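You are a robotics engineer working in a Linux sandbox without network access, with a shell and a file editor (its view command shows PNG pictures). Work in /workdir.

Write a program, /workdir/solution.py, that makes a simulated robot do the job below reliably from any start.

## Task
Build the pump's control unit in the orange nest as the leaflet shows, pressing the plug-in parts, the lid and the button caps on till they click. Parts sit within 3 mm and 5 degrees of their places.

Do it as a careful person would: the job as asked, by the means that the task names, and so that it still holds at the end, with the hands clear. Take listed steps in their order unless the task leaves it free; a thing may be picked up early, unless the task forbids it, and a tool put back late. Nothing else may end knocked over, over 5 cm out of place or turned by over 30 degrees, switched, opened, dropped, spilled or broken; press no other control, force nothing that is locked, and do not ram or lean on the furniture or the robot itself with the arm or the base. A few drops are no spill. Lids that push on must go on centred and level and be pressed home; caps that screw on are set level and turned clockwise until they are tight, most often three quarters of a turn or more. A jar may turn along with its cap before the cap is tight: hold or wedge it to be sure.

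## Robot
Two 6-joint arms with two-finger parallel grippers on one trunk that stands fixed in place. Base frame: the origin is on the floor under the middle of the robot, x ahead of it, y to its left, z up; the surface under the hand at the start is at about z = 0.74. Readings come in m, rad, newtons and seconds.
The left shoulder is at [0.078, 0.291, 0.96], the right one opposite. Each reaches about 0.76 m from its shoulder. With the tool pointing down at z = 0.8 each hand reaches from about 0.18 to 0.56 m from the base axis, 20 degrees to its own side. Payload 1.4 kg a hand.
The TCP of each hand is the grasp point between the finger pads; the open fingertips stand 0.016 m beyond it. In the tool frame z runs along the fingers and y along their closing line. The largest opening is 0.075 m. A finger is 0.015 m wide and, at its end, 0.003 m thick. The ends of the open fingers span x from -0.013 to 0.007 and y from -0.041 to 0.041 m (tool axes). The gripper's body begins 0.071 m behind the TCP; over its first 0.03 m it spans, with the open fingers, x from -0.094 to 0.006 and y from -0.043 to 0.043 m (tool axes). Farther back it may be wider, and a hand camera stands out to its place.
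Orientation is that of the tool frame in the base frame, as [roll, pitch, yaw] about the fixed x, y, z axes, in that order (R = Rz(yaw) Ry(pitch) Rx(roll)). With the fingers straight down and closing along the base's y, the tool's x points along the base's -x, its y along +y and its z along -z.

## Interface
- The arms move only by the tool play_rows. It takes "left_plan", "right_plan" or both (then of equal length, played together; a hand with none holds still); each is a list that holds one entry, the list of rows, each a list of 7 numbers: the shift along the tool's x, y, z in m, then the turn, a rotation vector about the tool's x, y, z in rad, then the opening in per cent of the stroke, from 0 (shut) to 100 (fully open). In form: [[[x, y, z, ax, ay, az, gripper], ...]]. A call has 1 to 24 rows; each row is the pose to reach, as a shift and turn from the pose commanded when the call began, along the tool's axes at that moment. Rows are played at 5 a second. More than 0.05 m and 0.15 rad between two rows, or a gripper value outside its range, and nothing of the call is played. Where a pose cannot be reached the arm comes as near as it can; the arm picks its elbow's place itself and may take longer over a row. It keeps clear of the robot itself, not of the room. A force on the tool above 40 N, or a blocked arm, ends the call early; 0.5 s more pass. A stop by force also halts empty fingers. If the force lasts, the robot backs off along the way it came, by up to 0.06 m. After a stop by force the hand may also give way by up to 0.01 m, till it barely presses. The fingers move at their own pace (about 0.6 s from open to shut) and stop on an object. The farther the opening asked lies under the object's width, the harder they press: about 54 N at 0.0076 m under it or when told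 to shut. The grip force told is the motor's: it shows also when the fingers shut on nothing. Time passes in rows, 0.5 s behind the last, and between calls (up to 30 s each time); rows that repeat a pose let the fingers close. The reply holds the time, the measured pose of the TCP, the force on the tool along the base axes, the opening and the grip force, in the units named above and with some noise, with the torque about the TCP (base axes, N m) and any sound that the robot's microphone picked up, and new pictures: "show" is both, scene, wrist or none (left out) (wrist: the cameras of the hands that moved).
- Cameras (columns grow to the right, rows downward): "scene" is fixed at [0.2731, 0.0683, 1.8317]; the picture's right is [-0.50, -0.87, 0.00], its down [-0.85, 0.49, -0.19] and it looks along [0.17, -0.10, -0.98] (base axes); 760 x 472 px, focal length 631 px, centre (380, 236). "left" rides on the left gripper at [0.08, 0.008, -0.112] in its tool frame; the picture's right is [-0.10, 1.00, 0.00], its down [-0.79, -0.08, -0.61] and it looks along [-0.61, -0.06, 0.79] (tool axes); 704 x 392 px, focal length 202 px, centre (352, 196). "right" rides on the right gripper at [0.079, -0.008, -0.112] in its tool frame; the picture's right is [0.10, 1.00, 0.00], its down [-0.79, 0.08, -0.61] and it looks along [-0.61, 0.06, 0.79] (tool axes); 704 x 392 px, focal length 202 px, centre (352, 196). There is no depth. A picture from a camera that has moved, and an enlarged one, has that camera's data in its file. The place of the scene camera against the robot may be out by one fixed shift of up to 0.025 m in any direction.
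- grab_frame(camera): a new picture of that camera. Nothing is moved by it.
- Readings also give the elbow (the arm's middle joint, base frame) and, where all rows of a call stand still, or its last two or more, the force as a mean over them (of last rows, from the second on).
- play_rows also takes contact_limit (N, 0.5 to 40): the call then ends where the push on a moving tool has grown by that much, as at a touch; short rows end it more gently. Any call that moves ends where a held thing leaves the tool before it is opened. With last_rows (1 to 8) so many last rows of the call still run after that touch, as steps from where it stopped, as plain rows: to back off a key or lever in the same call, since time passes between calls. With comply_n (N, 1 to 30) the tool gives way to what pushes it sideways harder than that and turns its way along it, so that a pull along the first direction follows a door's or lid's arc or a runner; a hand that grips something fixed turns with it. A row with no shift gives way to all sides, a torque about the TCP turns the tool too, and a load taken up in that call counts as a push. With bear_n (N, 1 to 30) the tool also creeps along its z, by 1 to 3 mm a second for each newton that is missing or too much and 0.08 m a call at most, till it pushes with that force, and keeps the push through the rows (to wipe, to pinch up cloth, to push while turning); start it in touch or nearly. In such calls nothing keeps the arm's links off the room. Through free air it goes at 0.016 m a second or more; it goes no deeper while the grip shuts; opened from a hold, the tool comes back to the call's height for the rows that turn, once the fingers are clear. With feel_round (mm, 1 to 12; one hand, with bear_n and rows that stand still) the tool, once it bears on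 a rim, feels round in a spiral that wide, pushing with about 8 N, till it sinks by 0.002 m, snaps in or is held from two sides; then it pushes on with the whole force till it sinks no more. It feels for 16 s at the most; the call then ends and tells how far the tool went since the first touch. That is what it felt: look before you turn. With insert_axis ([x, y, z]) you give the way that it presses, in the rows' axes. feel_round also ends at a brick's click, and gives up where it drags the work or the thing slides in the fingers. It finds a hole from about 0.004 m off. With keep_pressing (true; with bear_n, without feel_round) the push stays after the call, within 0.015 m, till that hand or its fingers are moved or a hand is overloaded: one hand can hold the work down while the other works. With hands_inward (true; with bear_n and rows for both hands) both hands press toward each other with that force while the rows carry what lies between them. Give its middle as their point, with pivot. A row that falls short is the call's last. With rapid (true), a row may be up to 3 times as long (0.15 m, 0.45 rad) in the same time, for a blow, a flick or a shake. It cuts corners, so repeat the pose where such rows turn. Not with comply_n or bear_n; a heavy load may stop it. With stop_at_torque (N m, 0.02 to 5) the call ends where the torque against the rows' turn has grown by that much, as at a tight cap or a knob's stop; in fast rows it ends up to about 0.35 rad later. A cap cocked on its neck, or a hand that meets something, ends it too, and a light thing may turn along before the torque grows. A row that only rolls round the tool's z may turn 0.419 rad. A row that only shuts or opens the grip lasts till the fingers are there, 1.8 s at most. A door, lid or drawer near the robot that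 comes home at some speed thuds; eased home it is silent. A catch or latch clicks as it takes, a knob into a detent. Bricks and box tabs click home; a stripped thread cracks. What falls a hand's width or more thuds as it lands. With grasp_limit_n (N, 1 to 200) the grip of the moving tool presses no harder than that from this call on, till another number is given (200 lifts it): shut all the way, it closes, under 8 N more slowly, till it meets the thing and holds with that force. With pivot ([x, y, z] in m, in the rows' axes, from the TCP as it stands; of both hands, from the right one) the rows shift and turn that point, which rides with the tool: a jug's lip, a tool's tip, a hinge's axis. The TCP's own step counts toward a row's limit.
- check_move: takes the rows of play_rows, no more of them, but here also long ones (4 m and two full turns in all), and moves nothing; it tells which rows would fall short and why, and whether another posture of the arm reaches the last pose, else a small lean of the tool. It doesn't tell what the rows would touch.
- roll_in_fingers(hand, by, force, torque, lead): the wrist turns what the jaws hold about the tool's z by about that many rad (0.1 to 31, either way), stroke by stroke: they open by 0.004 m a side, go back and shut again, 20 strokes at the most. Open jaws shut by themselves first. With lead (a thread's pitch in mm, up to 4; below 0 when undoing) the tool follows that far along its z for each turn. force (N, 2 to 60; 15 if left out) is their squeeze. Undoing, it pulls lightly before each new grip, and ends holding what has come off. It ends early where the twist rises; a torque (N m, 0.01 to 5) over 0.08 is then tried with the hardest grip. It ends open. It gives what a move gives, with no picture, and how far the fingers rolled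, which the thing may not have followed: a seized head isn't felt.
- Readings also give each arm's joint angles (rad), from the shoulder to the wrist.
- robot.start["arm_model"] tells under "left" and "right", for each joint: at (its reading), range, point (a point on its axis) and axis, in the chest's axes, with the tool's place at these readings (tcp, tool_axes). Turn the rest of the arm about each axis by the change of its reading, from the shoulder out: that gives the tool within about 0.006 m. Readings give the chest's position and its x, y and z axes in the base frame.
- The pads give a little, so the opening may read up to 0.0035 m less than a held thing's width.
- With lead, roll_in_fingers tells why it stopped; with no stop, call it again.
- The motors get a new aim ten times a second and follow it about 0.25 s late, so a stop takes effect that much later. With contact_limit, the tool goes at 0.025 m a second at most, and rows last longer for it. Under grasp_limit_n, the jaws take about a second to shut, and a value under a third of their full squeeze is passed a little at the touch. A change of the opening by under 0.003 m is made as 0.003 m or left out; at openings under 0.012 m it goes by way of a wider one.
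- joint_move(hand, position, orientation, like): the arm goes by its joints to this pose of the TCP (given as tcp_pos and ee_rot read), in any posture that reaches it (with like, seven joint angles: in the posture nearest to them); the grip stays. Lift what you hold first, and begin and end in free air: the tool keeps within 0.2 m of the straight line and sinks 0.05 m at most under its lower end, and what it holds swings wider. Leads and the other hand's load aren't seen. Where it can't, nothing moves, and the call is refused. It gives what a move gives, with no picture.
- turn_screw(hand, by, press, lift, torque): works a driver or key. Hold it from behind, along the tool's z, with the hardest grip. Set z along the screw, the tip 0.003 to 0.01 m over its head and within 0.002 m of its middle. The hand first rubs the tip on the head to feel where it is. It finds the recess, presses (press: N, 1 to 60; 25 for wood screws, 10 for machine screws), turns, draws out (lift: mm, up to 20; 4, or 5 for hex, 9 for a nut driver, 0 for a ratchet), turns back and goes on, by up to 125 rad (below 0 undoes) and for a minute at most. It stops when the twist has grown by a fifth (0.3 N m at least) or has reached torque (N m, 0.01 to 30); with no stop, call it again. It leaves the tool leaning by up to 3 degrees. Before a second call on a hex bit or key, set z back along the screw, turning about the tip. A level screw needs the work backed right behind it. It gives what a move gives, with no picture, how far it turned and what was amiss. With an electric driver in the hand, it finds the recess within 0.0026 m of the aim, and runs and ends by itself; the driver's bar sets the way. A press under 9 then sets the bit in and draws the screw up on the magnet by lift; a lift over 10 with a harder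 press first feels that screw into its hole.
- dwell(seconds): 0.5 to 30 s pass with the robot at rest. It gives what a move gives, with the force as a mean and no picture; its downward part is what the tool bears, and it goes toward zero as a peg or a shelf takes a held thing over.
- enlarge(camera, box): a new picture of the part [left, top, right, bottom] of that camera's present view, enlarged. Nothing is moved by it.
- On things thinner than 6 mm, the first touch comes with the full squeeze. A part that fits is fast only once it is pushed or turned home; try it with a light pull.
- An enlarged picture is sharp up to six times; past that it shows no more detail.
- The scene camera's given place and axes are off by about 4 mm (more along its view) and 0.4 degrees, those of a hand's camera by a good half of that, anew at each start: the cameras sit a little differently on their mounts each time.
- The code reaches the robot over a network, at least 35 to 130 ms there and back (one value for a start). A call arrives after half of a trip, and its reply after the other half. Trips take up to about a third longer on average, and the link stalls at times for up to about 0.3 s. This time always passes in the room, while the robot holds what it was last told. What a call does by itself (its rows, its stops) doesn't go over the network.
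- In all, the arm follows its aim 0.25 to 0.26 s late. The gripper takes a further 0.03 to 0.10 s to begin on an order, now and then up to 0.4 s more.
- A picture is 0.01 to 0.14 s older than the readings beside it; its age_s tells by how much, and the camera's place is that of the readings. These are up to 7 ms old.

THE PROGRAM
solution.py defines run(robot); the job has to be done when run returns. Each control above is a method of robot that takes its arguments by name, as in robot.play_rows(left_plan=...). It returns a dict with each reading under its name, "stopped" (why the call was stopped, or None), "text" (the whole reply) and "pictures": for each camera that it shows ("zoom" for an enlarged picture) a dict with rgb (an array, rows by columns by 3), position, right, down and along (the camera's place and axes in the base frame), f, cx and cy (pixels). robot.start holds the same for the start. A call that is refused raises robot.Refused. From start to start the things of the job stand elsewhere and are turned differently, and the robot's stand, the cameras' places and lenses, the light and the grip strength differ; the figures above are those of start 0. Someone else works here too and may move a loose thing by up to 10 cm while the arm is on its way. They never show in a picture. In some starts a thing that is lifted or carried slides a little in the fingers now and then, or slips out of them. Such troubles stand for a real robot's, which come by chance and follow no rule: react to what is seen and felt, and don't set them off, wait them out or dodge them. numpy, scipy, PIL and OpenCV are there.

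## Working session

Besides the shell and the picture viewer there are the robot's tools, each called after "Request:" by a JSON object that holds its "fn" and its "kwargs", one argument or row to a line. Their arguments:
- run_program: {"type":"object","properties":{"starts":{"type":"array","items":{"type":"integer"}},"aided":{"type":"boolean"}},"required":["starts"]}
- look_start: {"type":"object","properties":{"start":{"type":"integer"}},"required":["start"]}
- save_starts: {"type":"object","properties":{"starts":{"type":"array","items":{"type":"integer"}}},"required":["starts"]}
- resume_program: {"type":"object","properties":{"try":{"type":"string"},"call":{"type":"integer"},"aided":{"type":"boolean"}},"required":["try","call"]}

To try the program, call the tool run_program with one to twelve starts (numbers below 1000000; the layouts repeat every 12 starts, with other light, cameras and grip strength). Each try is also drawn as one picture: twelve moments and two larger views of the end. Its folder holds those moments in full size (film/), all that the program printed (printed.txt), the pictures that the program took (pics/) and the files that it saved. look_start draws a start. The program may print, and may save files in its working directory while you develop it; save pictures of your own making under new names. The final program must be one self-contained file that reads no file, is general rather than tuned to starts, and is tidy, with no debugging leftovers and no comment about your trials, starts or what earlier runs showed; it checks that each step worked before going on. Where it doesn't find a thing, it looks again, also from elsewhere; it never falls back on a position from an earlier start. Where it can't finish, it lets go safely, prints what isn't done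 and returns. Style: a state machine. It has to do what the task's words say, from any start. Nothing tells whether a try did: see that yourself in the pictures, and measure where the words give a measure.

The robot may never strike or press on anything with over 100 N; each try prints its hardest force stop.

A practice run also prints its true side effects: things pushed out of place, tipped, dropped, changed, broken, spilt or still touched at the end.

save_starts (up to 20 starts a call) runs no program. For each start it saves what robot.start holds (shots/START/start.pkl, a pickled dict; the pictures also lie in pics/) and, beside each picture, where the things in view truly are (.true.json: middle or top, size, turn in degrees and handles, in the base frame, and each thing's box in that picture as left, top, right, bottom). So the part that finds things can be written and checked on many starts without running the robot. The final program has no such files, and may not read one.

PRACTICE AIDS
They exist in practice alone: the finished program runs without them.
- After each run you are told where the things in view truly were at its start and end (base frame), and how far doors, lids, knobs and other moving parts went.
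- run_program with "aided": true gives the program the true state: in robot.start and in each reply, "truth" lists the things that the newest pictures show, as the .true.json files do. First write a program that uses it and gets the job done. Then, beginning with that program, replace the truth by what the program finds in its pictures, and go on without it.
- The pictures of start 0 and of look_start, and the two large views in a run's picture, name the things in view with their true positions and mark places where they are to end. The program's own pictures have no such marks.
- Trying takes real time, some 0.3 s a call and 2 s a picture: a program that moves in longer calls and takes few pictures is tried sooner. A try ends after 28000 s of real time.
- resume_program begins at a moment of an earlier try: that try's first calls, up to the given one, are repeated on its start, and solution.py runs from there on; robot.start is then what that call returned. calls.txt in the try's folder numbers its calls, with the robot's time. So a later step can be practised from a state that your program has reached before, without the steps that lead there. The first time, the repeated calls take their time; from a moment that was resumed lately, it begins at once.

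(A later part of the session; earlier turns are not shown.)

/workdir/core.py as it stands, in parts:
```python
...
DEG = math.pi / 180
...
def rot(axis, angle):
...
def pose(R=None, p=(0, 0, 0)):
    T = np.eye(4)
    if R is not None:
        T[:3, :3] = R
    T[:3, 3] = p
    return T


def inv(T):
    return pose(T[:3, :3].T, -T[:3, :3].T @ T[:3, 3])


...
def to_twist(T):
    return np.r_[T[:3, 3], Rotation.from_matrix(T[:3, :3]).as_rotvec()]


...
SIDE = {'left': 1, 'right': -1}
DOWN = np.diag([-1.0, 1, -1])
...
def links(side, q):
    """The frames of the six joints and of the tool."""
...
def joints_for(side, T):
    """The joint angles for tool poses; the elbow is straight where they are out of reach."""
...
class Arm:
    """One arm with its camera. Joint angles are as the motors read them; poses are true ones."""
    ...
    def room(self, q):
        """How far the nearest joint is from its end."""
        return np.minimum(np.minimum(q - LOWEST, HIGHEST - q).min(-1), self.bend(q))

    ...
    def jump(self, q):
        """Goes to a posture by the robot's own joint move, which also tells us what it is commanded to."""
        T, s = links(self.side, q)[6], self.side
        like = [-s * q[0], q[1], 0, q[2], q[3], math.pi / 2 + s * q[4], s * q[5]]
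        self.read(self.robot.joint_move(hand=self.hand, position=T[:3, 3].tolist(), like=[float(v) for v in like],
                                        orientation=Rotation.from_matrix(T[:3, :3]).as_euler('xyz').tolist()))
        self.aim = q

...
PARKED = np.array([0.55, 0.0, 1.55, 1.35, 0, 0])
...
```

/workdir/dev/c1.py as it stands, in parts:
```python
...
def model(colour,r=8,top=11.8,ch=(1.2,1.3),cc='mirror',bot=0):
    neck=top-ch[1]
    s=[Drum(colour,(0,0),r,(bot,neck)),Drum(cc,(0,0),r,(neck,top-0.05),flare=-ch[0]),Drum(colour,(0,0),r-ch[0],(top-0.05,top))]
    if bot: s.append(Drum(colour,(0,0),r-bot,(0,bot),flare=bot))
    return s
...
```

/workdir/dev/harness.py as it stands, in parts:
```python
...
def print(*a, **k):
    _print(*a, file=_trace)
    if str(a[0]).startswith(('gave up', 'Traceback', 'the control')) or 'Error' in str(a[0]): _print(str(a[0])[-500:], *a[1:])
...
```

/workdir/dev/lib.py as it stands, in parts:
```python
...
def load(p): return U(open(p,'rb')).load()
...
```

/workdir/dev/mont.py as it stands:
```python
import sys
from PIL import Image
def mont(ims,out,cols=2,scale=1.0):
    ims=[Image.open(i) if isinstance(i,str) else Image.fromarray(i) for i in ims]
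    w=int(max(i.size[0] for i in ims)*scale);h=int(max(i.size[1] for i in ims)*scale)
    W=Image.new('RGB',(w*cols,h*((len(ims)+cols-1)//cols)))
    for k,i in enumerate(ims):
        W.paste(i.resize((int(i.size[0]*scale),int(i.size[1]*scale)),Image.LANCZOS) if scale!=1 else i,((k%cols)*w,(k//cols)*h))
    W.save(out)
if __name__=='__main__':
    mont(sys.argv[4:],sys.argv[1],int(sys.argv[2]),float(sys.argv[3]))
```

```bash
cd /workdir/dev && python3 - <<'EOF'
from lib import *
import collections
log,truth=load(f'/workdir/runs/031_start43/log.pkl')
for n,name,kw,r in log:
    if n in (119,121): print(n,{k:v for k,v in r.items() if k!='truth' and not k.startswith('left')})
keys=collections.Counter(); early=[]
for d in sorted(glob.glob('/workdir/runs/028_start*')):
    log,truth=load(d+'/log.pkl'); t=0
    for n,name,kw,r in log:
        if name=='play_rows':
            for k in r: keys[k[:70]]+=1
print(keys.most_common(60))
EOF
```

```text
119 {'stopped': None, 'clock': 275.4, 'right_tcp_pos': [0.32, -0.2793, 0.8873], 'right_ee_rot': [3.058, 0.939, 2.979], 'right_contact_force': [1.6, 0.1, -0.2], 'right_wrist_torque': [-0.02, -0.01, -0.01], 'right_gripper_width': 0.0097, 'right_gripper_force': 55.8, 'right_joint angles': [0.161, -0.616, 0.0, 2.88, -0.051, 1.747, 0.192], 'right_elbow': [-0.071, -0.3211, 1.1751], "right joints allow a turn about the tool's z of": [1.396, -2.094], 'chest position': [0.0001, -0.0001, 0.9599], 'chest axes': [[1.0, 0.0, 0.0], [0.0, 1.0, 0.0], [0.0, 0.0, 1.0]]}
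121 {'stopped': None, 'clock': 276.9, 'right_tcp_pos': [0.3223, -0.2792, 0.8733], 'right_ee_rot': [3.061, 0.946, 2.978], 'right_contact_force': [0.6, 0.6, 0.1], 'right_wrist_torque': [-0.01, 0.0, -0.07], 'right_gripper_width': 0.0097, 'right_gripper_force': 55.7, 'right_joint angles': [0.164, -0.548, 0.0, 2.927, -0.173, 1.758, 0.194], 'right_elbow': [-0.056, -0.3189, 1.1848], 'right hand out of reach, approached as far as the arm can': "row 3 (row 3: the arm would meet the robot's body; short by 0.014 m and 0.0 rad)", "right joints allow a turn about the tool's z of": [1.047, -1.745], 'chest position': [0.0001, -0.0001, 0.9599], 'chest axes': [[1.0, 0.0, 0.0], [0.0, 1.0, 0.0], [0.0, 0.0, 1.0]]}
[('stopped', 7752), ('clock', 7752), ('left_tcp_pos', 7752), ('left_ee_rot', 7752), ('left_contact_force', 7752), ('left_wrist_torque', 7752), ('left_gripper_width', 7752), ('left_gripper_force', 7752), ('left_joint angles', 7752), ('left_elbow', 7752), ('right_tcp_pos', 7752), ('right_ee_rot', 7752), ('right_contact_force', 7752), ('right_wrist_torque', 7752), ('right_gripper_width', 7752), ('right_gripper_force', 7752), ('right_joint angles', 7752), ('right_elbow', 7752), ('chest position', 7752), ('chest axes', 7752), ('truth', 7752), ("left joints allow a turn about the tool's z of", 4968), ("right joints allow a turn about the tool's z of", 2784), ('left_mean force', 769), ('right_mean force', 769), ('stops so far', 755), ('heard', 109), ('stopped in row 6 (left hand)', 4), ('stopped in row 4 (right hand)', 2), ('stopped in row 24 (right hand)', 2), ('stopped in row 8 (left hand)', 2), ('stopped in row 15 (right hand)', 2), ('stopped in row 6 (right hand)', 1), ('stopped in row 7 (right hand)', 1), ('stopped in row 9 (left hand)', 1), ('stopped in row 15 (left hand)', 1), ('stopped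 in row 14 (left hand)', 1), ('stopped in row 11 (left hand)', 1), ('stopped in row 8 (right hand)', 1), ('stopped in row 19 (right hand)', 1)]
```

```bash
cd /workdir/dev && python3 - <<'EOF'
from lib import *
import collections
tot=0
for d in sorted(glob.glob('/workdir/runs/0[123]*_start*')):
    if not os.path.exists(d+'/log.pkl') or int(os.path.basename(d)[:3])<17: continue
    try: log,truth=load(d+'/log.pkl')
    except Exception as e: continue
    st=sorted(glob.glob(d+'/state_*.pkl'))
    for n,name,kw,r in log:
        tot+=name=='play_rows'
        for k,v in r.items():
            if 'out of reach' in k:
                h=k.split()[0]
                tr=[l for l in open(d+'/trace.txt') if l.startswith('[') and int(l[1:].split()[0])<n]
                print(os.path.basename(d),n,h,np.array(r[h+'_tcp_pos']),np.array(r[h+'_joint angles']),v[:110],tr[-1].strip().split('] ')[1])
print(tot)
EOF
```

```text
022_start14 604 right [ 0.49 -0.04  0.8 ] [0.45 0.99 0.   1.1  1.07 1.53 2.05] row 1 (row 1: joint 6 at its end (1 is at the shoulder); short by 0.003 m and 0.017 rad) align capacitor
022_start14 607 right [ 0.49 -0.04  0.8 ] [0.45 0.99 0.   1.1  1.06 1.52 2.05] row 2 (row 2: joint 6 at its end (1 is at the shoulder); short by 0.004 m and 0.052 rad) align capacitor
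022_start14 608 right [ 0.49 -0.04  0.8 ] [0.44 0.99 0.   1.09 1.07 1.52 2.05] row 2 (row 2: joint 6 at its end (1 is at the shoulder); short by 0.004 m and 0.052 rad) align capacitor
022_start15 429 left [0.49 0.05 0.8 ] [0.43 0.89 0.   1.27 0.92 1.53 2.05] row 1 (row 1: joint 6 at its end (1 is at the shoulder); short by 0.003 m and 0.035 rad) align capacitor
022_start15 430 left [0.49 0.05 0.8 ] [0.42 0.89 0.   1.27 0.92 1.53 2.05] row 1 (row 1: joint 6 at its end (1 is at the shoulder); short by 0.004 m and 0.035 rad) align capacitor
022_start15 431 left [0.5  0.06 0.8 ] [0.42 0.89 0.   1.27 0.92 1.53 2.05] row 3 (row 3: joint 6 at its end (1 is at the shoulder); short by 0.003 m and 0.035 rad) align capacitor
022_start15 432 left [0.5  0.06 0.8 ] [0.41 0.89 0.   1.27 0.92 1.53 2.05] row 1 (row 1: joint 6 at its end (1 is at the shoulder); short by 0.004 m and 0.035 rad) align capacitor
022_start15 433 left [0.5  0.06 0.8 ] [0.41 0.89 0.   1.27 0.92 1.54 2.05] row 3 (row 3: joint 6 at its end (1 is at the shoulder); short by 0.004 m and 0.035 rad) align capacitor
022_start15 434 left [0.5  0.06 0.81] [0.41 0.89 0.   1.27 0.92 1.54 2.05] row 3 (row 3: joint 6 at its end (1 is at the shoulder); short by 0.004 m and 0.035 rad) align capacitor
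022_start15 435 left [0.5  0.06 0.81] [0.41 0.88 0.   1.27 0.92 1.53 2.05] row 3 (row 3: joint 6 at its end (1 is at the shoulder); short by 0.004 m and 0.035 rad) align capacitor
022_start15 436 left [0.5  0.06 0.81] [0.42 0.88 0.   1.27 0.92 1.53 2.05] row 3 (row 3: joint 6 at its end (1 is at the shoulder); short by 0.005 m and 0.035 rad) align capacitor
022_start15 437 left [0.5  0.06 0.81] [0.41 0.88 0.   1.27 0.92 1.54 2.05] row 1 (row 1: joint 6 at its end (1 is at the shoulder); short by 0.004 m and 0.035 rad) align capacitor
022_start15 1251 left [ 0.3  -0.1   0.84] [ 1.31  0.82  0.    1.42  0.85  2.13 -1.39] row 4 (row 4: the arm would meet the robot's body; short by 0.014 m and 0.035 rad) pick display
022_start15 1254 left [ 0.3  -0.09  0.79] [ 1.29  0.9   0.    1.5   0.7   2.1  -1.41] row 2 (row 2: the arm would meet the robot's body; short by 0.004 m and 0.017 rad) pick display
022_start15 1255 left [ 0.3  -0.08  0.79] [ 1.29  0.9   0.    1.51  0.74  2.11 -1.45] row 2 (row 2: the arm would meet the robot's body; short by 0.007 m and 0.017 rad) pick display
022_start15 1256 left [ 0.3  -0.07  0.79] [ 1.29  0.9   0.    1.51  0.78  2.11 -1.48] row 2 (row 2: the arm would meet the robot's body; short by 0.004 m and 0.017 rad) pick display
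022_start15 1258 left [ 0.3  -0.07  0.77] [ 1.28  0.95  0.    1.49  0.78  2.1  -1.48] row 2 (row 2: the arm would meet the robot's body; short by 0.011 m and 0.035 rad) pick display
022_start15 1259 left [ 0.3  -0.06  0.77] [ 1.28  0.94  0.    1.5   0.78  2.1  -1.49] row 2 (row 2: the arm would meet the robot's body; short by 0.005 m and 0.017 rad) pick display
022_start15 1260 left [ 0.29 -0.06  0.77] [ 1.28  0.94  0.    1.51  0.79  2.1  -1.49] row 2 (row 2: the arm would meet the robot's body; short by 0.005 m and 0.017 rad) pick display
022_start15 1261 left [ 0.29 -0.06  0.77] [ 1.28  0.94  0.    1.51  0.8   2.1  -1.49] row 2 (row 2: the arm would meet the robot's body; short by 0.004 m and 0.017 rad) pick display
022_start15 1262 left [ 0.29 -0.06  0.77] [ 1.28  0.94  0.    1.51  0.81  2.1  -1.49] row 2 (row 2: the arm would meet the robot's body; short by 0.005 m and 0.017 rad) pick display
022_start15 1263 left [ 0.29 -0.06  0.77] [ 1.28  0.94  0.    1.51  0.81  2.1  -1.49] row 2 (row 2: the arm would meet the robot's body; short by 0.004 m and 0.017 rad) pick display
022_start15 1594 left [0.42 0.43 0.88] [-0.37  0.81  0.    1.11  1.48  1.25 -1.28] row 3 (row 3: joint 4 at its end (1 is at the shoulder); short by 0.011 m and 0.035 rad) plan display
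022_start18 1184 left [ 0.31 -0.11  0.85] [1.21 0.87 0.   1.16 1.06 2.34 1.4 ] row 19 (row 19: the arm would meet the robot's body; short by 0.024 m and 0.035 rad) pick relay
022_start18 1186 left [ 0.32 -0.1   0.83] [1.16 0.89 0.   1.22 0.98 2.32 1.36] row 6 (row 6: the arm would meet the robot's body; short by 0.016 m and 0.017 rad) pick relay
022_start18 1187 left [ 0.32 -0.08  0.82] [1.15 0.89 0.   1.27 0.97 2.33 1.37] row 2 (row 2: the arm would meet the robot's body; short by 0.016 m and 0.052 rad) pick relay
022_start18 1188 left [ 0.32 -0.08  0.82] [1.15 0.89 0.   1.27 0.97 2.33 1.37] row 1 (row 1: the arm would meet the robot's body; short by 0.025 m and 0.07 rad) pick relay
022_start18 1189 left [ 0.32 -0.08  0.82] [1.15 0.89 0.   1.27 0.97 2.33 1.37] row 1 (row 1: the arm would meet the robot's body; short by 0.022 m and 0.07 rad) pick relay
022_start18 1191 left [ 0.32 -0.09  0.8 ] [1.16 0.93 0.   1.28 0.93 2.33 1.38] row 11 (row 11: the arm would meet the robot's body; short by 0.005 m and 0.017 rad) pick relay
022_start18 1192 left [ 0.32 -0.08  0.8 ] [1.15 0.88 0.   1.36 0.88 2.33 1.38] row 2 (row 2: the arm would meet the robot's body; short by 0.018 m and 0.052 rad) pick relay
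022_start18 1193 left [ 0.32 -0.08  0.8 ] [1.15 0.88 0.   1.36 0.88 2.33 1.38] row 1 (row 1: the arm would meet the robot's body; short by 0.024 m and 0.052 rad) pick relay
022_start18 1194 left [ 0.32 -0.08  0.8 ] [1.15 0.88 0.   1.36 0.88 2.33 1.38] row 1 (row 1: the arm would meet the robot's body; short by 0.025 m and 0.052 rad) pick relay
022_start18 1195 left [ 0.32 -0.08  0.8 ] [1.15 0.88 0.   1.36 0.88 2.33 1.38] row 1 (row 1: the arm would meet the robot's body; short by 0.024 m and 0.052 rad) pick relay
022_start18 1196 left [ 0.32 -0.08  0.8 ] [1.15 0.88 0.   1.36 0.88 2.33 1.38] row 1 (row 1: the arm would meet the robot's body; short by 0.025 m and 0.052 rad) pick relay
022_start18 1197 left [ 0.32 -0.08  0.8 ] [1.15 0.87 0.   1.36 0.88 2.33 1.38] row 1 (row 1: the arm would meet the robot's body; short by 0.024 m and 0.052 rad) pick relay
022_start18 1198 left [ 0.32 -0.08  0.8 ] [1.15 0.87 0.   1.36 0.88 2.33 1.38] row 1 (row 1: the arm would meet the robot's body; short by 0.024 m and 0.052 rad) pick relay
022_start18 1199 left [ 0.32 -0.08  0.8 ] [1.15 0.87 0.   1.36 0.88 2.33 1.38] row 1 (row 1: the arm would meet the robot's body; short by 0.025 m and 0.052 rad) pick relay
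022_start18 1200 left [ 0.32 -0.08  0.8 ] [1.15 0.87 0.   1.36 0.88 2.33 1.38] row 1 (row 1: the arm would meet the robot's body; short by 0.026 m and 0.052 rad) pick relay
022_start18 1201 left [ 0.32 -0.08  0.8 ] [1.15 0.87 0.   1.36 0.88 2.33 1.38] row 1 (row 1: the arm would meet the robot's body; short by 0.026 m and 0.07 rad) pick relay
022_start18 1202 left [ 0.32 -0.08  0.8 ] [1.15 0.87 0.   1.36 0.88 2.33 1.38] row 1 (row 1: the arm would meet the robot's body; short by 0.025 m and 0.07 rad) pick relay
022_start18 1203 left [ 0.32 -0.08  0.8 ] [1.15 0.87 0.   1.36 0.88 2.33 1.38] row 1 (row 1: the arm would meet the robot's body; short by 0.026 m and 0.07 rad) pick relay
022_start18 1206 left [0.52 0.03 0.82] [0.78 1.44 0.   0.3  1.36 2.61 0.95] row 16 (row 16: the arm can't take that pose from this posture; short by 0.013 m and 0.017 rad) pick relay
022_start18 1207 left [0.52 0.04 0.81] [0.76 1.42 0.   0.39 1.31 2.61 0.94] row 1 (row 1: the arm can't take that pose from this posture; short by 0.009 m and 0.017 rad) pick relay
022_start18 1208 left [ 0.33 -0.09  0.8 ] [1.17 0.89 0.   1.33 0.82 2.39 1.29] row 16 (row 16: the arm would meet the robot's body; short by 0.012 m and 0.017 rad) pick relay
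022_start18 1209 left [0.55 0.05 0.82] [0.72 1.45 0.   0.34 1.16 2.68 0.73] row 19 (row 19: the arm can't take that pose from this posture; short by 0.008 m and 0.017 rad) lost relay
022_start18 1210 left [0.56 0.05 0.83] [0.71 1.45 0.   0.31 1.16 2.68 0.72] row 1 (row 1: the arm can't take that pose from this posture; short by 0.006 m and 0.017 rad) lost relay
022_start18 1212 left [0.53 0.02 0.81] [0.77 1.47 0.   0.3  1.26 2.61 0.87] row 7 (row 7: the arm can't take that pose from this posture; short by 0.025 m and 0.052 rad) lost relay
022_start18 1215 left [ 0.32 -0.1   0.85] [1.29 0.71 0.   1.72 0.3  2.77 1.32] row 16 (row 16: the arm would meet the robot's body; short by 0.01 m and 0.017 rad) recover relay
022_start18 1216 left [ 0.32 -0.1   0.85] [1.29 0.71 0.   1.72 0.3  2.77 1.32] row 1 (row 1: the arm would meet the robot's body; short by 0.016 m and 0.035 rad) recover relay
022_start18 1218 left [ 0.32 -0.1   0.85] [1.3  0.72 0.   1.75 0.22 2.82 1.29] row 18 (row 18: the arm would meet the robot's body; short by 0.015 m and 0.035 rad) look relay
022_start18 1219 left [ 0.32 -0.1   0.85] [1.3  0.72 0.   1.75 0.22 2.82 1.29] row 1 (row 1: the arm would meet the robot's body; short by 0.015 m and 0.035 rad) look relay
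022_start18 1220 left [0.61 0.23 1.  ] [0.42 1.14 0.   0.44 1.03 2.97 0.55] row 17 (row 17: the arm can't take that pose from this posture; short by 0.005 m and 0.14 rad) look relay
022_start18 1225 left [0.62 0.28 1.06] [ 0.35  0.94  0.    1.31 -1.51  2.8  -1.3 ] row 1 (row 1: joint 4 at its end (1 is at the shoulder); short by 0.007 m and 0.035 rad) survey relay
022_start18 1226 left [0.61 0.27 1.07] [ 0.37  0.94  0.    1.3  -1.5   2.81 -1.37] row 3 (row 3: joint 4 at its end (1 is at the shoulder); short by 0.014 m and 0.035 rad) survey relay
022_start18 1228 left [0.7  0.3  1.11] [ 0.27  1.36  0.    0.31 -0.83  2.72 -1.3 ] row 5 (row 5: the arm can't take that pose from this posture; short by 0.011 m and 0.017 rad) survey relay
022_start18 1229 left [0.7  0.24 1.04] [ 0.34  1.25  0.    0.27  0.31  2.76 -0.17] row 6 (row 6: the arm is stretched; short by 0.039 m and 0.052 rad) survey relay
022_start18 1231 left [0.71 0.24 1.04] [ 0.33  1.26  0.    0.29  0.26  2.75 -0.22] row 2 (row 2: the arm is stretched; short by 0.026 m and 0.052 rad) survey relay
022_start18 1232 left [0.63 0.1  0.87] [0.56 1.36 0.   0.35 0.86 2.59 0.51] row 7 (row 7: the arm is stretched; short by 0.01 m and 0.0 rad) survey relay
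022_start18 1234 left [0.64 0.09 0.88] [0.56 1.37 0.   0.31 0.84 2.6  0.5 ] row 2 (row 2: the arm is stretched; short by 0.009 m and 0.017 rad) survey relay
022_start18 1235 left [0.65 0.12 0.86] [0.53 1.42 0.   0.29 0.83 2.62 0.45] row 2 (row 2: the arm is stretched; short by 0.008 m and 0.017 rad) survey relay
022_start18 1276 left [ 0.3  -0.11  0.84] [1.22 0.83 0.   1.28 0.95 2.33 1.41] row 16 (row 16: the arm would meet the robot's body; short by 0.012 m and 0.017 rad) pick relay
022_start18 1279 left [0.45 0.   0.86] [0.82 1.22 0.   0.46 1.55 2.34 1.28] row 9 (row 9: joint 4 at its end (1 is at the shoulder); short by 0.006 m and 0.017 rad) lost relay
022_start18 1283 left [0.67 0.23 1.05] [ 0.39  1.35  0.    0.29 -0.39  2.99 -0.96] row 11 (row 11: the arm is stretched; short by 0.006 m and 0.017 rad) look relay
022_start18 1285 left [0.72 0.19 1.  ] [ 0.41  1.4   0.    0.33 -0.2   2.69 -0.75] row 8 (row 8: the arm is stretched; short by 0.031 m and 0.035 rad) look relay
022_start18 1289 left [ 0.31 -0.14  0.92] [ 1.35  0.61  0.    2.07 -0.94  2.78  0.56] row 7 (row 7: the arm would meet the robot's body; short by 0.014 m and 0.035 rad) recover relay
022_start18 1290 left [0.62 0.28 0.94] [0.17 1.1  0.   0.41 1.18 2.09 0.07] row 17 (row 17: the arm can't take that pose from this posture; short by 0.018 m and 0.035 rad) survey relay
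022_start18 1293 left [0.61 0.31 0.95] [0.15 1.1  0.   0.36 1.26 2.17 0.04] row 6 (row 6: the arm can't take that pose from this posture; short by 0.01 m and 0.017 rad) survey relay
022_start18 1296 left [0.61 0.31 0.95] [0.14 1.09 0.   0.38 1.24 2.17 0.03] row 1 (row 1: the arm can't take that pose from this posture; short by 0.013 m and 0.017 rad) survey relay
022_start18 1299 left [0.63 0.31 0.97] [ 0.14  1.09  0.    0.36  1.12  2.17 -0.06] row 4 (row 4: the arm can't take that pose from this posture; short by 0.009 m and 0.017 rad) survey relay
022_start18 1306 left [0.66 0.03 0.8 ] [ 0.58  1.49  0.    0.32  0.55  2.17 -0.16] row 5 (row 5: the arm is stretched; short by 0.029 m and 0.052 rad) survey relay
022_start18 1309 left [0.69 0.02 0.8 ] [ 0.57  1.57  0.    0.29  0.34  2.15 -0.35] row 7 (row 7: the arm is stretched; short by 0.014 m and 0.035 rad) look relay
022_start18 1310 left [0.7  0.03 0.8 ] [ 0.55  1.57  0.    0.3   0.3   2.15 -0.39] row 2 (row 2: the arm is stretched; short by 0.016 m and 0.035 rad) look relay
022_start18 1313 left [ 0.24 -0.05  0.77] [ 1.16  0.7   0.    1.75  0.51  1.73 -0.04] row 20 (row 20: the arm would meet the robot's body; short by 0.027 m and 0.035 rad) look relay
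022_start18 1314 left [ 0.24 -0.05  0.77] [ 1.17  0.7   0.    1.75  0.51  1.73 -0.04] row 1 (row 1: the arm would meet the robot's body; short by 0.039 m and 0.035 rad) look relay
022_start18 1318 left [0.56 0.1  0.82] [ 0.57  1.41  0.    0.28  1.29  2.06 -0.56] row 1 (row 1: the arm can't take that pose from this posture; short by 0.016 m and 0.017 rad) look relay
022_start18 1320 left [0.56 0.08 0.83] [ 0.59  1.4   0.    0.27  1.24  2.07 -0.53] row 7 (row 7: the arm can't take that pose from this posture; short by 0.011 m and 0.017 rad) look relay
022_start18 1321 left [0.56 0.1  0.83] [ 0.56  1.39  0.    0.29  1.26  2.07 -0.49] row 1 (row 1: the arm can't take that pose from this posture; short by 0.013 m and 0.035 rad) look relay
022_start18 1328 right [ 0.57 -0.05  0.83] [0.38 0.95 0.   1.09 0.63 1.49 0.98] row 2 (row 2: the arm would meet the other arm; short by 0.004 m and 0.0 rad) look relay
022_start18 1336 left [ 0.32 -0.3   0.89] [ 1.41  1.32  0.    0.71 -0.01  2.54 -1.  ] row 16 (row 16: the arm would meet the other arm; short by 0.007 m and 0.017 rad) recover relay
022_start18 1337 left [ 0.58 -0.07  0.84] [0.73 1.36 0.   0.31 0.81 2.02 0.03] row 13 (row 13: the arm is stretched; short by 0.01 m and 0.07 rad) survey relay
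022_start18 1340 left [ 0.32 -0.1   0.81] [ 1.13  0.55  0.    2.18 -0.47  2.15  0.78] row 9 (row 9: the arm would meet the robot's body; short by 0.006 m and 0.017 rad) recover relay
022_start18 1341 left [ 0.32 -0.1   0.81] [ 1.13  0.55  0.    2.18 -0.47  2.15  0.78] row 1 (row 1: the arm would meet the robot's body; short by 0.016 m and 0.035 rad) recover relay
022_start18 1344 left [ 0.32 -0.12  0.85] [ 1.15  0.53  0.    1.99 -0.2   2.19  0.79] row 7 (row 7: the arm would meet the robot's body; short by 0.009 m and 0.017 rad) survey relay
022_start18 1345 left [0.68 0.11 1.05] [ 0.5   1.15  0.    0.31  0.51  2.48 -0.16] row 14 (row 14: the arm is stretched; short by 0.007 m and 0.017 rad) survey relay
022_start18 1347 left [ 0.64 -0.03  1.08] [ 0.74  1.21  0.    0.31  0.07  2.6  -0.54] row 4 (row 4: the arm is stretched; short by 0.01 m and 0.035 rad) look fuse carrier
< truncated lines 86-257 >
...1 0.   0.96 1.25 2.23 1.69] row 22 (row 22: the arm would meet the robot's body; short by 0.008 m and 0.017 rad) pick fuse carrier
024_start33 354 left [ 0.31 -0.11  0.82] [1.17 1.01 0.   0.99 1.23 2.23 1.69] row 1 (row 1: the arm would meet the robot's body; short by 0.021 m and 0.035 rad) pick fuse carrier
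024_start33 358 left [ 0.4  -0.06  0.88] [0.89 1.05 0.   0.65 1.51 2.03 1.7 ] row 2 (row 2: joint 4 at its end (1 is at the shoulder); short by 0.009 m and 0.035 rad) lost fuse carrier
024_start33 385 left [ 0.23 -0.14  0.83] [1.35 1.02 0.   0.94 1.28 2.24 1.32] row 8 (row 8: the arm would meet the robot's body; short by 0.006 m and 0.105 rad) pick fuse carrier
024_start33 397 left [ 0.23 -0.13  0.83] [1.34 1.02 0.   0.93 1.29 2.24 1.32] row 8 (row 8: the arm would meet the robot's body; short by 0.006 m and 0.105 rad) pick fuse carrier
024_start33 409 left [ 0.23 -0.13  0.84] [1.35 1.01 0.   0.94 1.29 2.25 1.34] row 8 (row 8: the arm would meet the robot's body; short by 0.005 m and 0.087 rad) pick fuse carrier
024_start33 421 left [ 0.23 -0.14  0.84] [1.35 1.01 0.   0.93 1.28 2.25 1.34] row 8 (row 8: the arm would meet the robot's body; short by 0.005 m and 0.07 rad) pick fuse carrier
024_start33 433 left [ 0.23 -0.14  0.84] [1.35 1.02 0.   0.92 1.29 2.25 1.33] row 8 (row 8: the arm would meet the robot's body; short by 0.006 m and 0.087 rad) pick fuse carrier
024_start33 445 left [ 0.23 -0.13  0.83] [1.34 1.03 0.   0.93 1.29 2.25 1.34] row 8 (row 8: the arm would meet the robot's body; short by 0.006 m and 0.087 rad) pick fuse carrier
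024_start33 457 left [ 0.23 -0.14  0.84] [1.35 1.02 0.   0.92 1.3  2.25 1.35] row 8 (row 8: the arm would meet the robot's body; short by 0.005 m and 0.087 rad) pick fuse carrier
024_start33 469 left [ 0.23 -0.14  0.84] [1.35 1.02 0.   0.92 1.29 2.25 1.33] row 8 (row 8: the arm would meet the robot's body; short by 0.006 m and 0.105 rad) pick fuse carrier
024_start33 481 left [ 0.23 -0.14  0.83] [1.35 1.03 0.   0.92 1.29 2.24 1.32] row 8 (row 8: the arm would meet the robot's body; short by 0.006 m and 0.105 rad) pick fuse carrier
024_start33 493 left [ 0.23 -0.14  0.84] [1.35 1.01 0.   0.94 1.27 2.25 1.34] row 8 (row 8: the arm would meet the robot's body; short by 0.003 m and 0.07 rad) pick fuse carrier
024_start33 505 left [ 0.23 -0.14  0.84] [1.35 1.02 0.   0.93 1.29 2.25 1.35] row 8 (row 8: the arm would meet the robot's body; short by 0.004 m and 0.07 rad) pick fuse carrier
024_start33 517 left [ 0.23 -0.13  0.84] [1.35 1.02 0.   0.93 1.29 2.24 1.33] row 8 (row 8: the arm would meet the robot's body; short by 0.005 m and 0.105 rad) pick fuse carrier
024_start33 529 left [ 0.23 -0.14  0.84] [1.35 1.02 0.   0.93 1.29 2.25 1.34] row 8 (row 8: the arm would meet the robot's body; short by 0.005 m and 0.087 rad) pick fuse carrier
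024_start33 541 left [ 0.23 -0.13  0.84] [1.35 1.   0.   0.96 1.26 2.25 1.31] row 8 (row 8: the arm would meet the robot's body; short by 0.006 m and 0.105 rad) pick fuse carrier
024_start34 485 right [ 0.29 -0.01  0.8 ] [0.98 0.55 0.   1.87 0.68 2.   1.5 ] row 6 (row 6: the arm would meet the robot's body; short by 0.004 m and 0.017 rad) set_down lid
026_start55 135 right [ 0.32 -0.28  0.87] [ 0.06 -0.54  0.    2.93 -0.19  1.56  0.05] row 3 (row 3: the arm would meet the robot's body; short by 0.013 m and 0.0 rad) set_down display
026_start55 141 right [ 0.3  -0.28  1.19] [ 0.09 -0.2   0.    1.16  1.52  1.59  0.06] row 3 (row 3: joint 4 at its end (1 is at the shoulder); short by 0.008 m and 0.017 rad) set_down display
027_start63 110 left [0.25 0.15 0.87] [ 0.4  -0.25  0.    2.57  0.65  1.45  2.  ] row 15 (row 15: the arm would meet the robot's body; short by 0.02 m and 0.0 rad) align case
027_start63 111 left [0.53 0.08 0.81] [0.28 1.23 0.   0.62 1.37 1.35 1.9 ] row 20 (row 20: joint 4 at its end (1 is at the shoulder); short by 0.019 m and 0.017 rad) align case
027_start63 117 left [-0.16  0.    1.21] [ 2.1  -0.55  0.    2.15 -0.09  1.31 -0.17] row 23 (row 23: the arm would meet the robot's body; short by 0.006 m and 0.035 rad) align case
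027_start63 118 left [-0.16  0.    1.21] [ 2.1  -0.55  0.    2.15 -0.09  1.31 -0.17] row 1 (row 1: the arm would meet the robot's body; short by 0.008 m and 0.035 rad) align case
027_start63 119 left [-0.16  0.    1.21] [ 2.1  -0.55  0.    2.15 -0.09  1.31 -0.16] row 1 (row 1: the arm would meet the robot's body; short by 0.009 m and 0.035 rad) align case
027_start63 120 left [-0.16  0.    1.21] [ 2.1  -0.55  0.    2.15 -0.09  1.31 -0.16] row 1 (row 1: the arm would meet the robot's body; short by 0.009 m and 0.035 rad) align case
027_start63 121 left [-0.16  0.    1.21] [ 2.1  -0.55  0.    2.13 -0.06  1.31 -0.15] row 1 (row 1: the arm would meet the robot's body; short by 0.006 m and 0.017 rad) align case
027_start63 123 left [-0.18 -0.04  1.35] [ 2.17 -0.13  0.    1.23  0.46  1.6   0.35] row 1 (row 1: the arm would meet the robot's body; short by 0.005 m and 0.017 rad) align case
027_start63 124 left [-0.14  0.16  1.42] [ 3.01 -0.7   0.    1.81 -0.09  2.06 -1.34] row 14 (row 14: joint 1 at its end (1 is at the shoulder); short by 0.018 m and 0.105 rad) align case
027_start63 125 left [-0.14  0.16  1.42] [ 3.01 -0.7   0.    1.82 -0.11  2.07 -1.36] row 1 (row 1: joint 1 at its end (1 is at the shoulder); short by 0.016 m and 0.105 rad) align case
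027_start63 126 left [-0.14  0.16  1.42] [ 3.01 -0.7   0.    1.82 -0.1   2.07 -1.37] row 1 (row 1: joint 1 at its end (1 is at the shoulder); short by 0.015 m and 0.105 rad) align case
027_start63 127 left [-0.05  0.08  1.38] [ 2.55 -0.77  0.    1.86 -0.07  2.45  0.36] row 13 (row 13: the arm would meet the robot's body; short by 0.009 m and 0.087 rad) align case
027_start63 128 left [-0.05  0.08  1.38] [ 2.55 -0.77  0.    1.86 -0.07  2.45  0.36] row 1 (row 1: the arm would meet the robot's body; short by 0.009 m and 0.105 rad) align case
027_start63 131 left [-0.05  0.08  1.38] [ 2.55 -0.77  0.    1.86 -0.07  2.45  0.36] row 1 (row 1: the arm would meet the robot's body; short by 0.005 m and 0.017 rad) align case
027_start63 132 left [-0.05  0.08  1.38] [ 2.55 -0.77  0.    1.86 -0.07  2.45  0.36] row 1 (row 1: the arm would meet the robot's body; short by 0.016 m and 0.052 rad) align case
027_start63 133 left [-0.05  0.08  1.38] [ 2.55 -0.77  0.    1.86 -0.07  2.45  0.36] row 1 (row 1: the arm would meet the robot's body; short by 0.013 m and 0.052 rad) align case
027_start63 134 left [-0.05  0.08  1.38] [ 2.55 -0.77  0.    1.86 -0.07  2.45  0.36] row 1 (row 1: the arm would meet the robot's body; short by 0.012 m and 0.07 rad) align case
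027_start63 135 left [-0.07  0.09  1.2 ] [ 2.31 -0.96  0.    3.   -1.17  1.6  -1.15] row 14 (row 14: joint 3 at its end (1 is at the shoulder); short by 0.016 m and 0.105 rad) align case
027_start63 136 left [-0.07  0.09  1.2 ] [ 2.3  -0.96  0.    3.   -1.17  1.6  -1.15] row 1 (row 1: joint 3 at its end (1 is at the shoulder); short by 0.015 m and 0.087 rad) align case
027_start63 137 left [-0.07  0.09  1.19] [ 2.29 -1.    0.    3.   -1.11  1.58 -1.15] row 1 (row 1: joint 3 at its end (1 is at the shoulder); short by 0.025 m and 0.052 rad) align case
027_start63 138 left [-0.07  0.09  1.19] [ 2.23 -0.98  0.    3.02 -1.2   1.52 -1.05] row 2 (row 2: joint 3 at its end (1 is at the shoulder); short by 0.005 m and 0.052 rad) align case
027_start63 139 left [-0.07  0.09  1.19] [ 2.22 -0.94  0.    3.03 -1.26  1.5  -1.03] row 3 (row 3: the arm would meet the robot's body; short by 0.008 m and 0.035 rad) align case
027_start63 140 left [-0.07  0.09  1.19] [ 2.22 -0.94  0.    3.03 -1.26  1.5  -1.03] row 1 (row 1: the arm would meet the robot's body; short by 0.009 m and 0.035 rad) align case
027_start63 141 left [-0.07  0.09  1.19] [ 2.22 -0.94  0.    3.03 -1.26  1.5  -1.03] row 1 (row 1: the arm would meet the robot's body; short by 0.008 m and 0.035 rad) align case
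027_start63 142 left [-0.07  0.09  1.19] [ 2.22 -0.94  0.    3.03 -1.26  1.5  -1.03] row 1 (row 1: the arm would meet the robot's body; short by 0.006 m and 0.035 rad) align case
027_start63 144 left [-0.07  0.05  1.31] [ 2.43 -0.73  0.    1.95  0.06  2.26  0.14] row 12 (row 12: the arm would meet the robot's body; short by 0.004 m and 0.017 rad) align case
027_start63 145 left [-0.08  0.13  1.16] [ 2.33 -1.49  0.    2.97 -0.51  1.62 -0.19] row 7 (row 7: joint 2 at its end (1 is at the shoulder); short by 0.016 m and 0.052 rad) align case
027_start63 146 left [-0.08  0.13  1.16] [ 2.32 -1.49  0.    2.97 -0.51  1.61 -0.19] row 1 (row 1: joint 2 at its end (1 is at the shoulder); short by 0.024 m and 0.087 rad) align case
027_start63 147 left [-0.06  0.11  1.14] [ 2.29 -1.5   0.    2.96 -0.38  1.68 -0.34] row 3 (row 3: joint 2 at its end (1 is at the shoulder); short by 0.008 m and 0.052 rad) align case
027_start63 151 left [-0.06  0.05  1.09] [ 2.26 -1.06  0.    2.68 -0.01  1.78 -0.68] row 12 (row 12: the arm would meet the robot's body; short by 0.008 m and 0.052 rad) align case
027_start63 152 left [-0.06  0.05  1.09] [ 2.26 -1.06  0.    2.68 -0.01  1.79 -0.68] row 1 (row 1: the arm would meet the robot's body; short by 0.009 m and 0.07 rad) align case
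027_start63 155 left [-0.24  0.2   1.02] [ 2.82 -0.67  0.    3.05 -0.92  1.55 -0.21] row 12 (row 12: joint 3 at its end (1 is at the shoulder); short by 0.043 m and 0.087 rad) align case
027_start63 156 left [-0.22  0.23  1.02] [ 3.   -0.94  0.    3.06 -0.65  1.72 -0.07] row 2 (row 2: joint 1, 3 at its end (1 is at the shoulder); short by 0.018 m and 0.087 rad) align case
027_start63 158 left [-0.1   0.07  1.08] [ 2.48 -1.02  0.    2.8   0.    1.87 -2.05] row 1 (row 1: joint 6 at its end (1 is at the shoulder); short by 0.006 m and 0.052 rad) align case
027_start63 159 left [-0.11  0.05  1.15] [ 2.52 -0.81  0.    2.72 -0.41  1.97 -1.93] row 14 (row 14: the arm would meet the robot's body; short by 0.006 m and 0.035 rad) align case
027_start63 161 left [-0.08  0.09  1.3 ] [ 2.83 -0.49  0.    2.4  -1.52  2.47 -1.75] row 6 (row 6: joint 4 at its end (1 is at the shoulder); short by 0.004 m and 0.035 rad) align case
027_start63 162 left [-0.08  0.09  1.31] [ 2.84 -0.49  0.    2.39 -1.53  2.48 -1.73] row 2 (row 2: joint 4 at its end (1 is at the shoulder); short by 0.005 m and 0.035 rad) align case
027_start63 163 left [-0.08  0.09  1.31] [ 2.85 -0.49  0.    2.38 -1.52  2.49 -1.7 ] row 2 (row 2: joint 4 at its end (1 is at the shoulder); short by 0.006 m and 0.035 rad) align case
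027_start63 164 left [-0.19  0.05  1.25] [ 2.78 -0.14  0.    2.35 -1.51  2.32 -1.48] row 12 (row 12: joint 4 at its end (1 is at the shoulder); short by 0.013 m and 0.017 rad) align case
027_start63 166 left [0.09 0.12 1.21] [ 1.78 -1.54  0.    2.88 -0.37  1.7  -1.53] row 8 (row 8: joint 2 at its end (1 is at the shoulder); short by 0.017 m and 0.052 rad) align case
027_start63 168 left [0.21 0.14 1.45] [ 0.63 -0.79  0.    2.   -0.32  1.11 -2.04] row 1 (row 1: joint 6 at its end (1 is at the shoulder); short by 0.007 m and 0.035 rad) align case
027_start63 169 left [0.21 0.14 1.45] [ 0.63 -0.79  0.    2.01 -0.32  1.1  -2.05] row 1 (row 1: joint 6 at its end (1 is at the shoulder); short by 0.026 m and 0.105 rad) align case
027_start63 179 left [0.44 0.1  0.76] [0.27 1.23 0.   0.92 1.43 1.27 1.78] row 20 (row 20: joint 4 at its end (1 is at the shoulder); short by 0.005 m and 0.017 rad) align case
027_start63 182 left [0.17 0.18 0.92] [ 0.34 -0.47  0.    2.49  1.2   1.32  1.99] row 12 (row 12: the arm would meet the robot's body; short by 0.013 m and 0.0 rad) carry case
027_start63 200 left [0.26 0.17 0.83] [ 0.28 -0.1   0.    2.63  0.5   1.37  1.9 ] row 9 (row 9: the arm would meet the robot's body; short by 0.015 m and 0.0 rad) align case
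027_start63 202 left [0.21 0.2  1.03] [ 0.05 -1.52  0.    2.69  0.9   1.22  1.76] row 12 (row 12: joint 2 at its end (1 is at the shoulder); short by 0.021 m and 0.087 rad) align case
027_start63 203 left [0.18 0.21 1.03] [-0.72 -1.2   0.    2.42  1.5   0.78  0.98] row 2 (row 2: joint 4 at its end (1 is at the shoulder); short by 0.008 m and 0.035 rad) align case
027_start63 210 left [0.25 0.19 0.76] [0.09 0.45 0.   2.45 0.51 1.25 1.77] row 13 (row 13: the arm would meet the robot's body; short by 0.01 m and 0.0 rad) align case
027_start63 213 left [0.18 0.21 1.4 ] [-0.15 -1.11  0.    2.28 -0.47  1.12  2.07] row 7 (row 7: joint 6 at its end (1 is at the shoulder); short by 0.008 m and 0.017 rad) align case
027_start63 219 left [0.35 0.16 0.86] [0.2  0.69 0.   1.54 1.49 1.31 1.95] row 7 (row 7: joint 4 at its end (1 is at the shoulder); short by 0.027 m and 0.017 rad) align case
027_start63 220 left [0.2  0.2  0.81] [0.15 0.78 0.   2.04 1.39 1.33 1.95] row 6 (row 6: the arm would meet the robot's body; short by 0.032 m and 0.105 rad) align case
027_start63 223 left [0.2  0.2  0.81] [0.15 0.78 0.   2.04 1.39 1.33 1.95] row 1 (row 1: the arm would meet the robot's body; short by 0.006 m and 0.0 rad) align case
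027_start63 224 left [0.37 0.15 0.75] [0.17 1.19 0.   1.24 1.45 1.25 1.77] row 10 (row 10: joint 4 at its end (1 is at the shoulder); short by 0.012 m and 0.0 rad) align case
027_start63 225 left [0.45 0.14 0.76] [0.16 1.21 0.   0.98 1.44 1.26 1.79] row 5 (row 5: joint 4 at its end (1 is at the shoulder); short by 0.013 m and 0.017 rad) align case
027_start65 684 left [0.42 0.21 0.83] [ 0.28  0.16  0.    2.46 -0.23  1.7   0.18] row 19 (row 19: the arm would meet the robot's body; short by 0.008 m and 0.0 rad) align lid
030_start55 119 right [ 0.32 -0.28  0.87] [ 0.1  -0.54  0.    2.93 -0.19  1.65  0.11] row 3 (row 3: the arm would meet the robot's body; short by 0.013 m and 0.0 rad) set_down display
030_start55 125 right [ 0.31 -0.29  1.19] [ 0.08 -0.18  0.    1.14  1.52  1.66  0.1 ] row 3 (row 3: joint 4 at its end (1 is at the shoulder); short by 0.008 m and 0.017 rad) set_down display
030_start79 122 right [ 0.32 -0.28  0.87] [ 0.1  -0.53  0.    2.93 -0.2   1.64  0.11] row 3 (row 3: the arm would meet the robot's body; short by 0.012 m and 0.0 rad) set_down display
030_start79 128 right [ 0.3  -0.29  1.19] [ 0.09 -0.2   0.    1.18  1.52  1.65  0.11] row 3 (row 3: joint 4 at its end (1 is at the shoulder); short by 0.01 m and 0.017 rad) set_down display
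031_start43 121 right [ 0.32 -0.28  0.87] [ 0.16 -0.55  0.    2.93 -0.17  1.76  0.19] row 3 (row 3: the arm would meet the robot's body; short by 0.014 m and 0.0 rad) set_down display
031_start43 129 right [ 0.31 -0.28  1.21] [ 0.18 -0.2   0.    1.12  1.52  1.77  0.21] row 1 (row 1: joint 4 at its end (1 is at the shoulder); short by 0.005 m and 0.0 rad) set_down display
031_start79 127 right [ 0.32 -0.28  0.87] [ 0.05 -0.55  0.    2.94 -0.2   1.55  0.05] row 3 (row 3: the arm would meet the robot's body; short by 0.013 m and 0.0 rad) set_down display
031_start79 135 right [ 0.3  -0.28  1.2 ] [ 0.08 -0.22  0.    1.14  1.52  1.58  0.05] row 3 (row 3: joint 4 at its end (1 is at the shoulder); short by 0.009 m and 0.017 rad) set_down display
50761
```

```bash
cd /workdir
cat core.py > solution.py && cat >> solution.py <<'EOF'

def run(robot):
    import pickle, os
    start = int(os.getcwd().split('start')[-1])
    rng = np.random.default_rng(start)
    arms = [Arm(robot, hand) for hand in SIDE]
    for arm in sorted(arms, key=lambda arm: -arm.side * arm.q[0]):
        arm.jump(PARKED * (arm.side, 1, 1, 1, 1, 1))
    arm = arms[start % 2]
    home = np.array([-0.3 * arm.side, 0.6, 1.4, 1.1, 0, 0])
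    arm.jump(home)
    out = []
    while len(out) < 700:
        p = np.array([rng.uniform(0.15, 0.42), arm.side * rng.uniform(-0.25, 0.55), rng.uniform(0.755, 0.95)])
        R = rot('z', rng.uniform(-np.pi, np.pi)) @ rot('y', -rng.uniform(-15, 60) * DEG) @ rot('x', rng.normal() * 6 * DEG) @ DOWN
        q = joints_for(arm.side, pose(R, p))
        if arm.room(q) < 0.03: continue
        path = np.linspace(home, q, 17)[1:]
        T0 = inv(links(arm.side, home)[6])
        rows = [[*to_twist(T0 @ links(arm.side, s)[6]).tolist(), 100.0] for s in path]
        try:
            r = robot.check_move(**{arm.hand + '_plan': [rows]})
            out.append((arm.side, path, r['text']))
        except robot.Refused as e:
            out.append((arm.side, path, 'REFUSED ' + str(e)))
        if len(out) % 50 == 0: pickle.dump(out, open('checks.pkl', 'wb'))
EOF
```

```text
(no output)
```

Request:
{"fn": "run_program", "kwargs": {
  "starts": [0,1,2,3],
  "aided": true
}}

```text
start 0: the program ran to its end; ended at 99 s after 703 calls; force stops 0; side effects: none; picture: runs/032_start0/film.png
truly, at the start (base frame, m): black case middle [0.447, 0.318, 0.75], turned -103.0 degrees; heat sink middle [0.634, 0.463, 0.756], turned 100.0 degrees; circuit board middle [0.631, 0.285, 0.754], turned -40.0 degrees; capacitor middle [0.387, 0.016, 0.75], turned -155.0 degrees; relay middle [0.475, -0.042, 0.746], turned -124.0 degrees; fuse carrier middle [0.74, -0.192, 0.746], turned 107.0 degrees; number display middle [0.419, -0.114, 0.749], turned 140.0 degrees; blue lid middle [0.607, -0.128, 0.763], turned 64.0 degrees; red button cap middle [0.33, 0.02, 0.746], turned -21.0 degrees; yellow button cap middle [0.638, 0.036, 0.746], turned 165.0 degrees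; white button cap middle [0.425, -0.252, 0.746], turned -120.0 degrees; white button cap middle [0.446, -0.311, 0.746], turned -106.0 degrees
truly, at the end (base frame, m): black case middle [0.447, 0.318, 0.75], turned -103.0 degrees; heat sink middle [0.634, 0.463, 0.756], turned 100.0 degrees; circuit board middle [0.631, 0.285, 0.754], turned -40.0 degrees; capacitor middle [0.387, 0.016, 0.75], turned -155.0 degrees; relay middle [0.475, -0.042, 0.746], turned -124.0 degrees; fuse carrier middle [0.74, -0.192, 0.746], turned 107.0 degrees; number display middle [0.419, -0.114, 0.749], turned 140.0 degrees; blue lid middle [0.607, -0.128, 0.763], turned 64.0 degrees; red button cap middle [0.33, 0.02, 0.746], turned -21.0 degrees; yellow button cap middle [0.638, 0.036, 0.746], turned 165.0 degrees; white button cap middle [0.425, -0.252, 0.746], turned -120.0 degrees; white button cap middle [0.446, -0.311, 0.746], turned -106.0 degrees; leaflet middle [0.829, 0.093, 0.873], turned -88.0 degrees

start 1: the program ran to its end; ended at 43 s after 703 calls; force stops 0; side effects: none; picture: runs/032_start1/film.png
truly, at the start (base frame, m): black case middle [0.549, 0.215, 0.75], turned -170.0 degrees; heat sink middle [0.674, 0.196, 0.756], turned -16.0 degrees; circuit board middle [0.578, 0.409, 0.754], turned -115.0 degrees; capacitor middle [0.382, 0.187, 0.75], turned -39.0 degrees; relay middle [0.38, -0.017, 0.746], turned -121.0 degrees; fuse carrier middle [0.574, -0.42, 0.746], turned -159.0 degrees; number display middle [0.329, -0.338, 0.749], turned 9.0 degrees; blue lid middle [0.618, -0.184, 0.763], turned 42.0 degrees; red button cap middle [0.332, 0.022, 0.746], turned -146.0 degrees; yellow button cap middle [0.327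, -0.088, 0.746], turned 179.0 degrees; white button cap middle [0.401, -0.106, 0.746], turned -23.0 degrees; white button cap middle [0.511, -0.408, 0.746], turned -164.0 degrees
truly, at the end (base frame, m): black case middle [0.549, 0.215, 0.75], turned -170.0 degrees; heat sink middle [0.674, 0.196, 0.756], turned -16.0 degrees; circuit board middle [0.578, 0.409, 0.754], turned -115.0 degrees; capacitor middle [0.382, 0.187, 0.75], turned -39.0 degrees; relay middle [0.38, -0.017, 0.746], turned -121.0 degrees; fuse carrier middle [0.574, -0.42, 0.746], turned -159.0 degrees; number display middle [0.329, -0.338, 0.749], turned 9.0 degrees; blue lid middle [0.618, -0.184, 0.763], turned 42.0 degrees; red button cap middle [0.332, 0.022, 0.746], turned -146.0 degrees; yellow button cap middle [0.327, -0.088, 0.746], turned 179.0 degrees; white button cap middle [0.401, -0.106, 0.746], turned -23.0 degrees; white button cap middle [0.511, -0.408, 0.746], turned -164.0 degrees

start 2: the program ran to its end; ended at 57 s after 703 calls; force stops 0; side effects: none; picture: runs/032_start2/film.png
truly, at the start (base frame, m): black case middle [0.371, 0.178, 0.75], turned 32.0 degrees; heat sink middle [0.604, 0.142, 0.756], turned 25.0 degrees; circuit board middle [0.568, 0.247, 0.754], turned -165.0 degrees; capacitor middle [0.306, -0.282, 0.75], turned 76.0 degrees; relay middle [0.361, -0.397, 0.746], turned 145.0 degrees; fuse carrier middle [0.439, -0.438, 0.746], turned -12.0 degrees; number display middle [0.239, -0.108, 0.749], turned -114.0 degrees; blue lid middle [0.584, -0.218, 0.763], turned 105.0 degrees; red button cap middle [0.607, -0.456, 0.746], turned -14.0 degrees; yellow button cap middle [0.456, -0.261, 0.746], turned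 115.0 degrees; white button cap middle [0.262, -0.201, 0.746], turned -171.0 degrees; white button cap middle [0.342, -0.138, 0.746], turned 176.0 degrees
truly, at the end (base frame, m): black case middle [0.371, 0.178, 0.75], turned 32.0 degrees; heat sink middle [0.604, 0.142, 0.756], turned 25.0 degrees; circuit board middle [0.568, 0.247, 0.754], turned -165.0 degrees; capacitor middle [0.306, -0.282, 0.75], turned 76.0 degrees; relay middle [0.361, -0.397, 0.746], turned 145.0 degrees; fuse carrier middle [0.439, -0.438, 0.746], turned -12.0 degrees; number display middle [0.239, -0.108, 0.749], turned -114.0 degrees; blue lid middle [0.584, -0.218, 0.763], turned 105.0 degrees; red button cap middle [0.607, -0.456, 0.746], turned -14.0 degrees; yellow button cap middle [0.456, -0.261, 0.746], turned 115.0 degrees; white button cap middle [0.262, -0.201, 0.746], turned -171.0 degrees; white button cap middle [0.342, -0.138, 0.746], turned 176.0 degrees; leaflet middle [0.775, 0.034, 0.873], turned -90.0 degrees

start 3: the program ran to its end; ended at 50 s after 703 calls; force stops 0; side effects: none; picture: runs/032_start3/film.png
truly, at the start (base frame, m): black case middle [0.29, 0.307, 0.75], turned -119.0 degrees; heat sink middle [0.477, 0.483, 0.756], turned 155.0 degrees; circuit board middle [0.569, 0.283, 0.754], turned 19.0 degrees; capacitor middle [0.632, -0.285, 0.75], turned -42.0 degrees; relay middle [0.475, -0.034, 0.746], turned 90.0 degrees; fuse carrier middle [0.438, -0.117, 0.746], turned 101.0 degrees; number display middle [0.35, -0.125, 0.749], turned -70.0 degrees; blue lid middle [0.608, -0.159, 0.763], turned -88.0 degrees; red button cap middle [0.405, 0.037, 0.746], turned -48.0 degrees; yellow button cap middle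 [0.467, -0.226, 0.746], turned -51.0 degrees; white button cap middle [0.591, -0.411, 0.746], turned -83.0 degrees; white button cap middle [0.518, -0.258, 0.746], turned 23.0 degrees
truly, at the end (base frame, m): black case middle [0.29, 0.307, 0.75], turned -119.0 degrees; heat sink middle [0.477, 0.483, 0.756], turned 155.0 degrees; circuit board middle [0.569, 0.283, 0.754], turned 19.0 degrees; capacitor middle [0.632, -0.285, 0.75], turned -42.0 degrees; relay middle [0.475, -0.034, 0.746], turned 90.0 degrees; fuse carrier middle [0.438, -0.117, 0.746], turned 101.0 degrees; number display middle [0.35, -0.125, 0.749], turned -70.0 degrees; blue lid middle [0.608, -0.159, 0.763], turned -88.0 degrees; red button cap middle [0.405, 0.037, 0.746], turned -48.0 degrees; yellow button cap middle [0.467, -0.226, 0.746], turned -51.0 degrees; white button cap middle [0.591, -0.411, 0.746], turned -83.0 degrees; white button cap middle [0.518, -0.258, 0.746], turned 23.0 degrees
```

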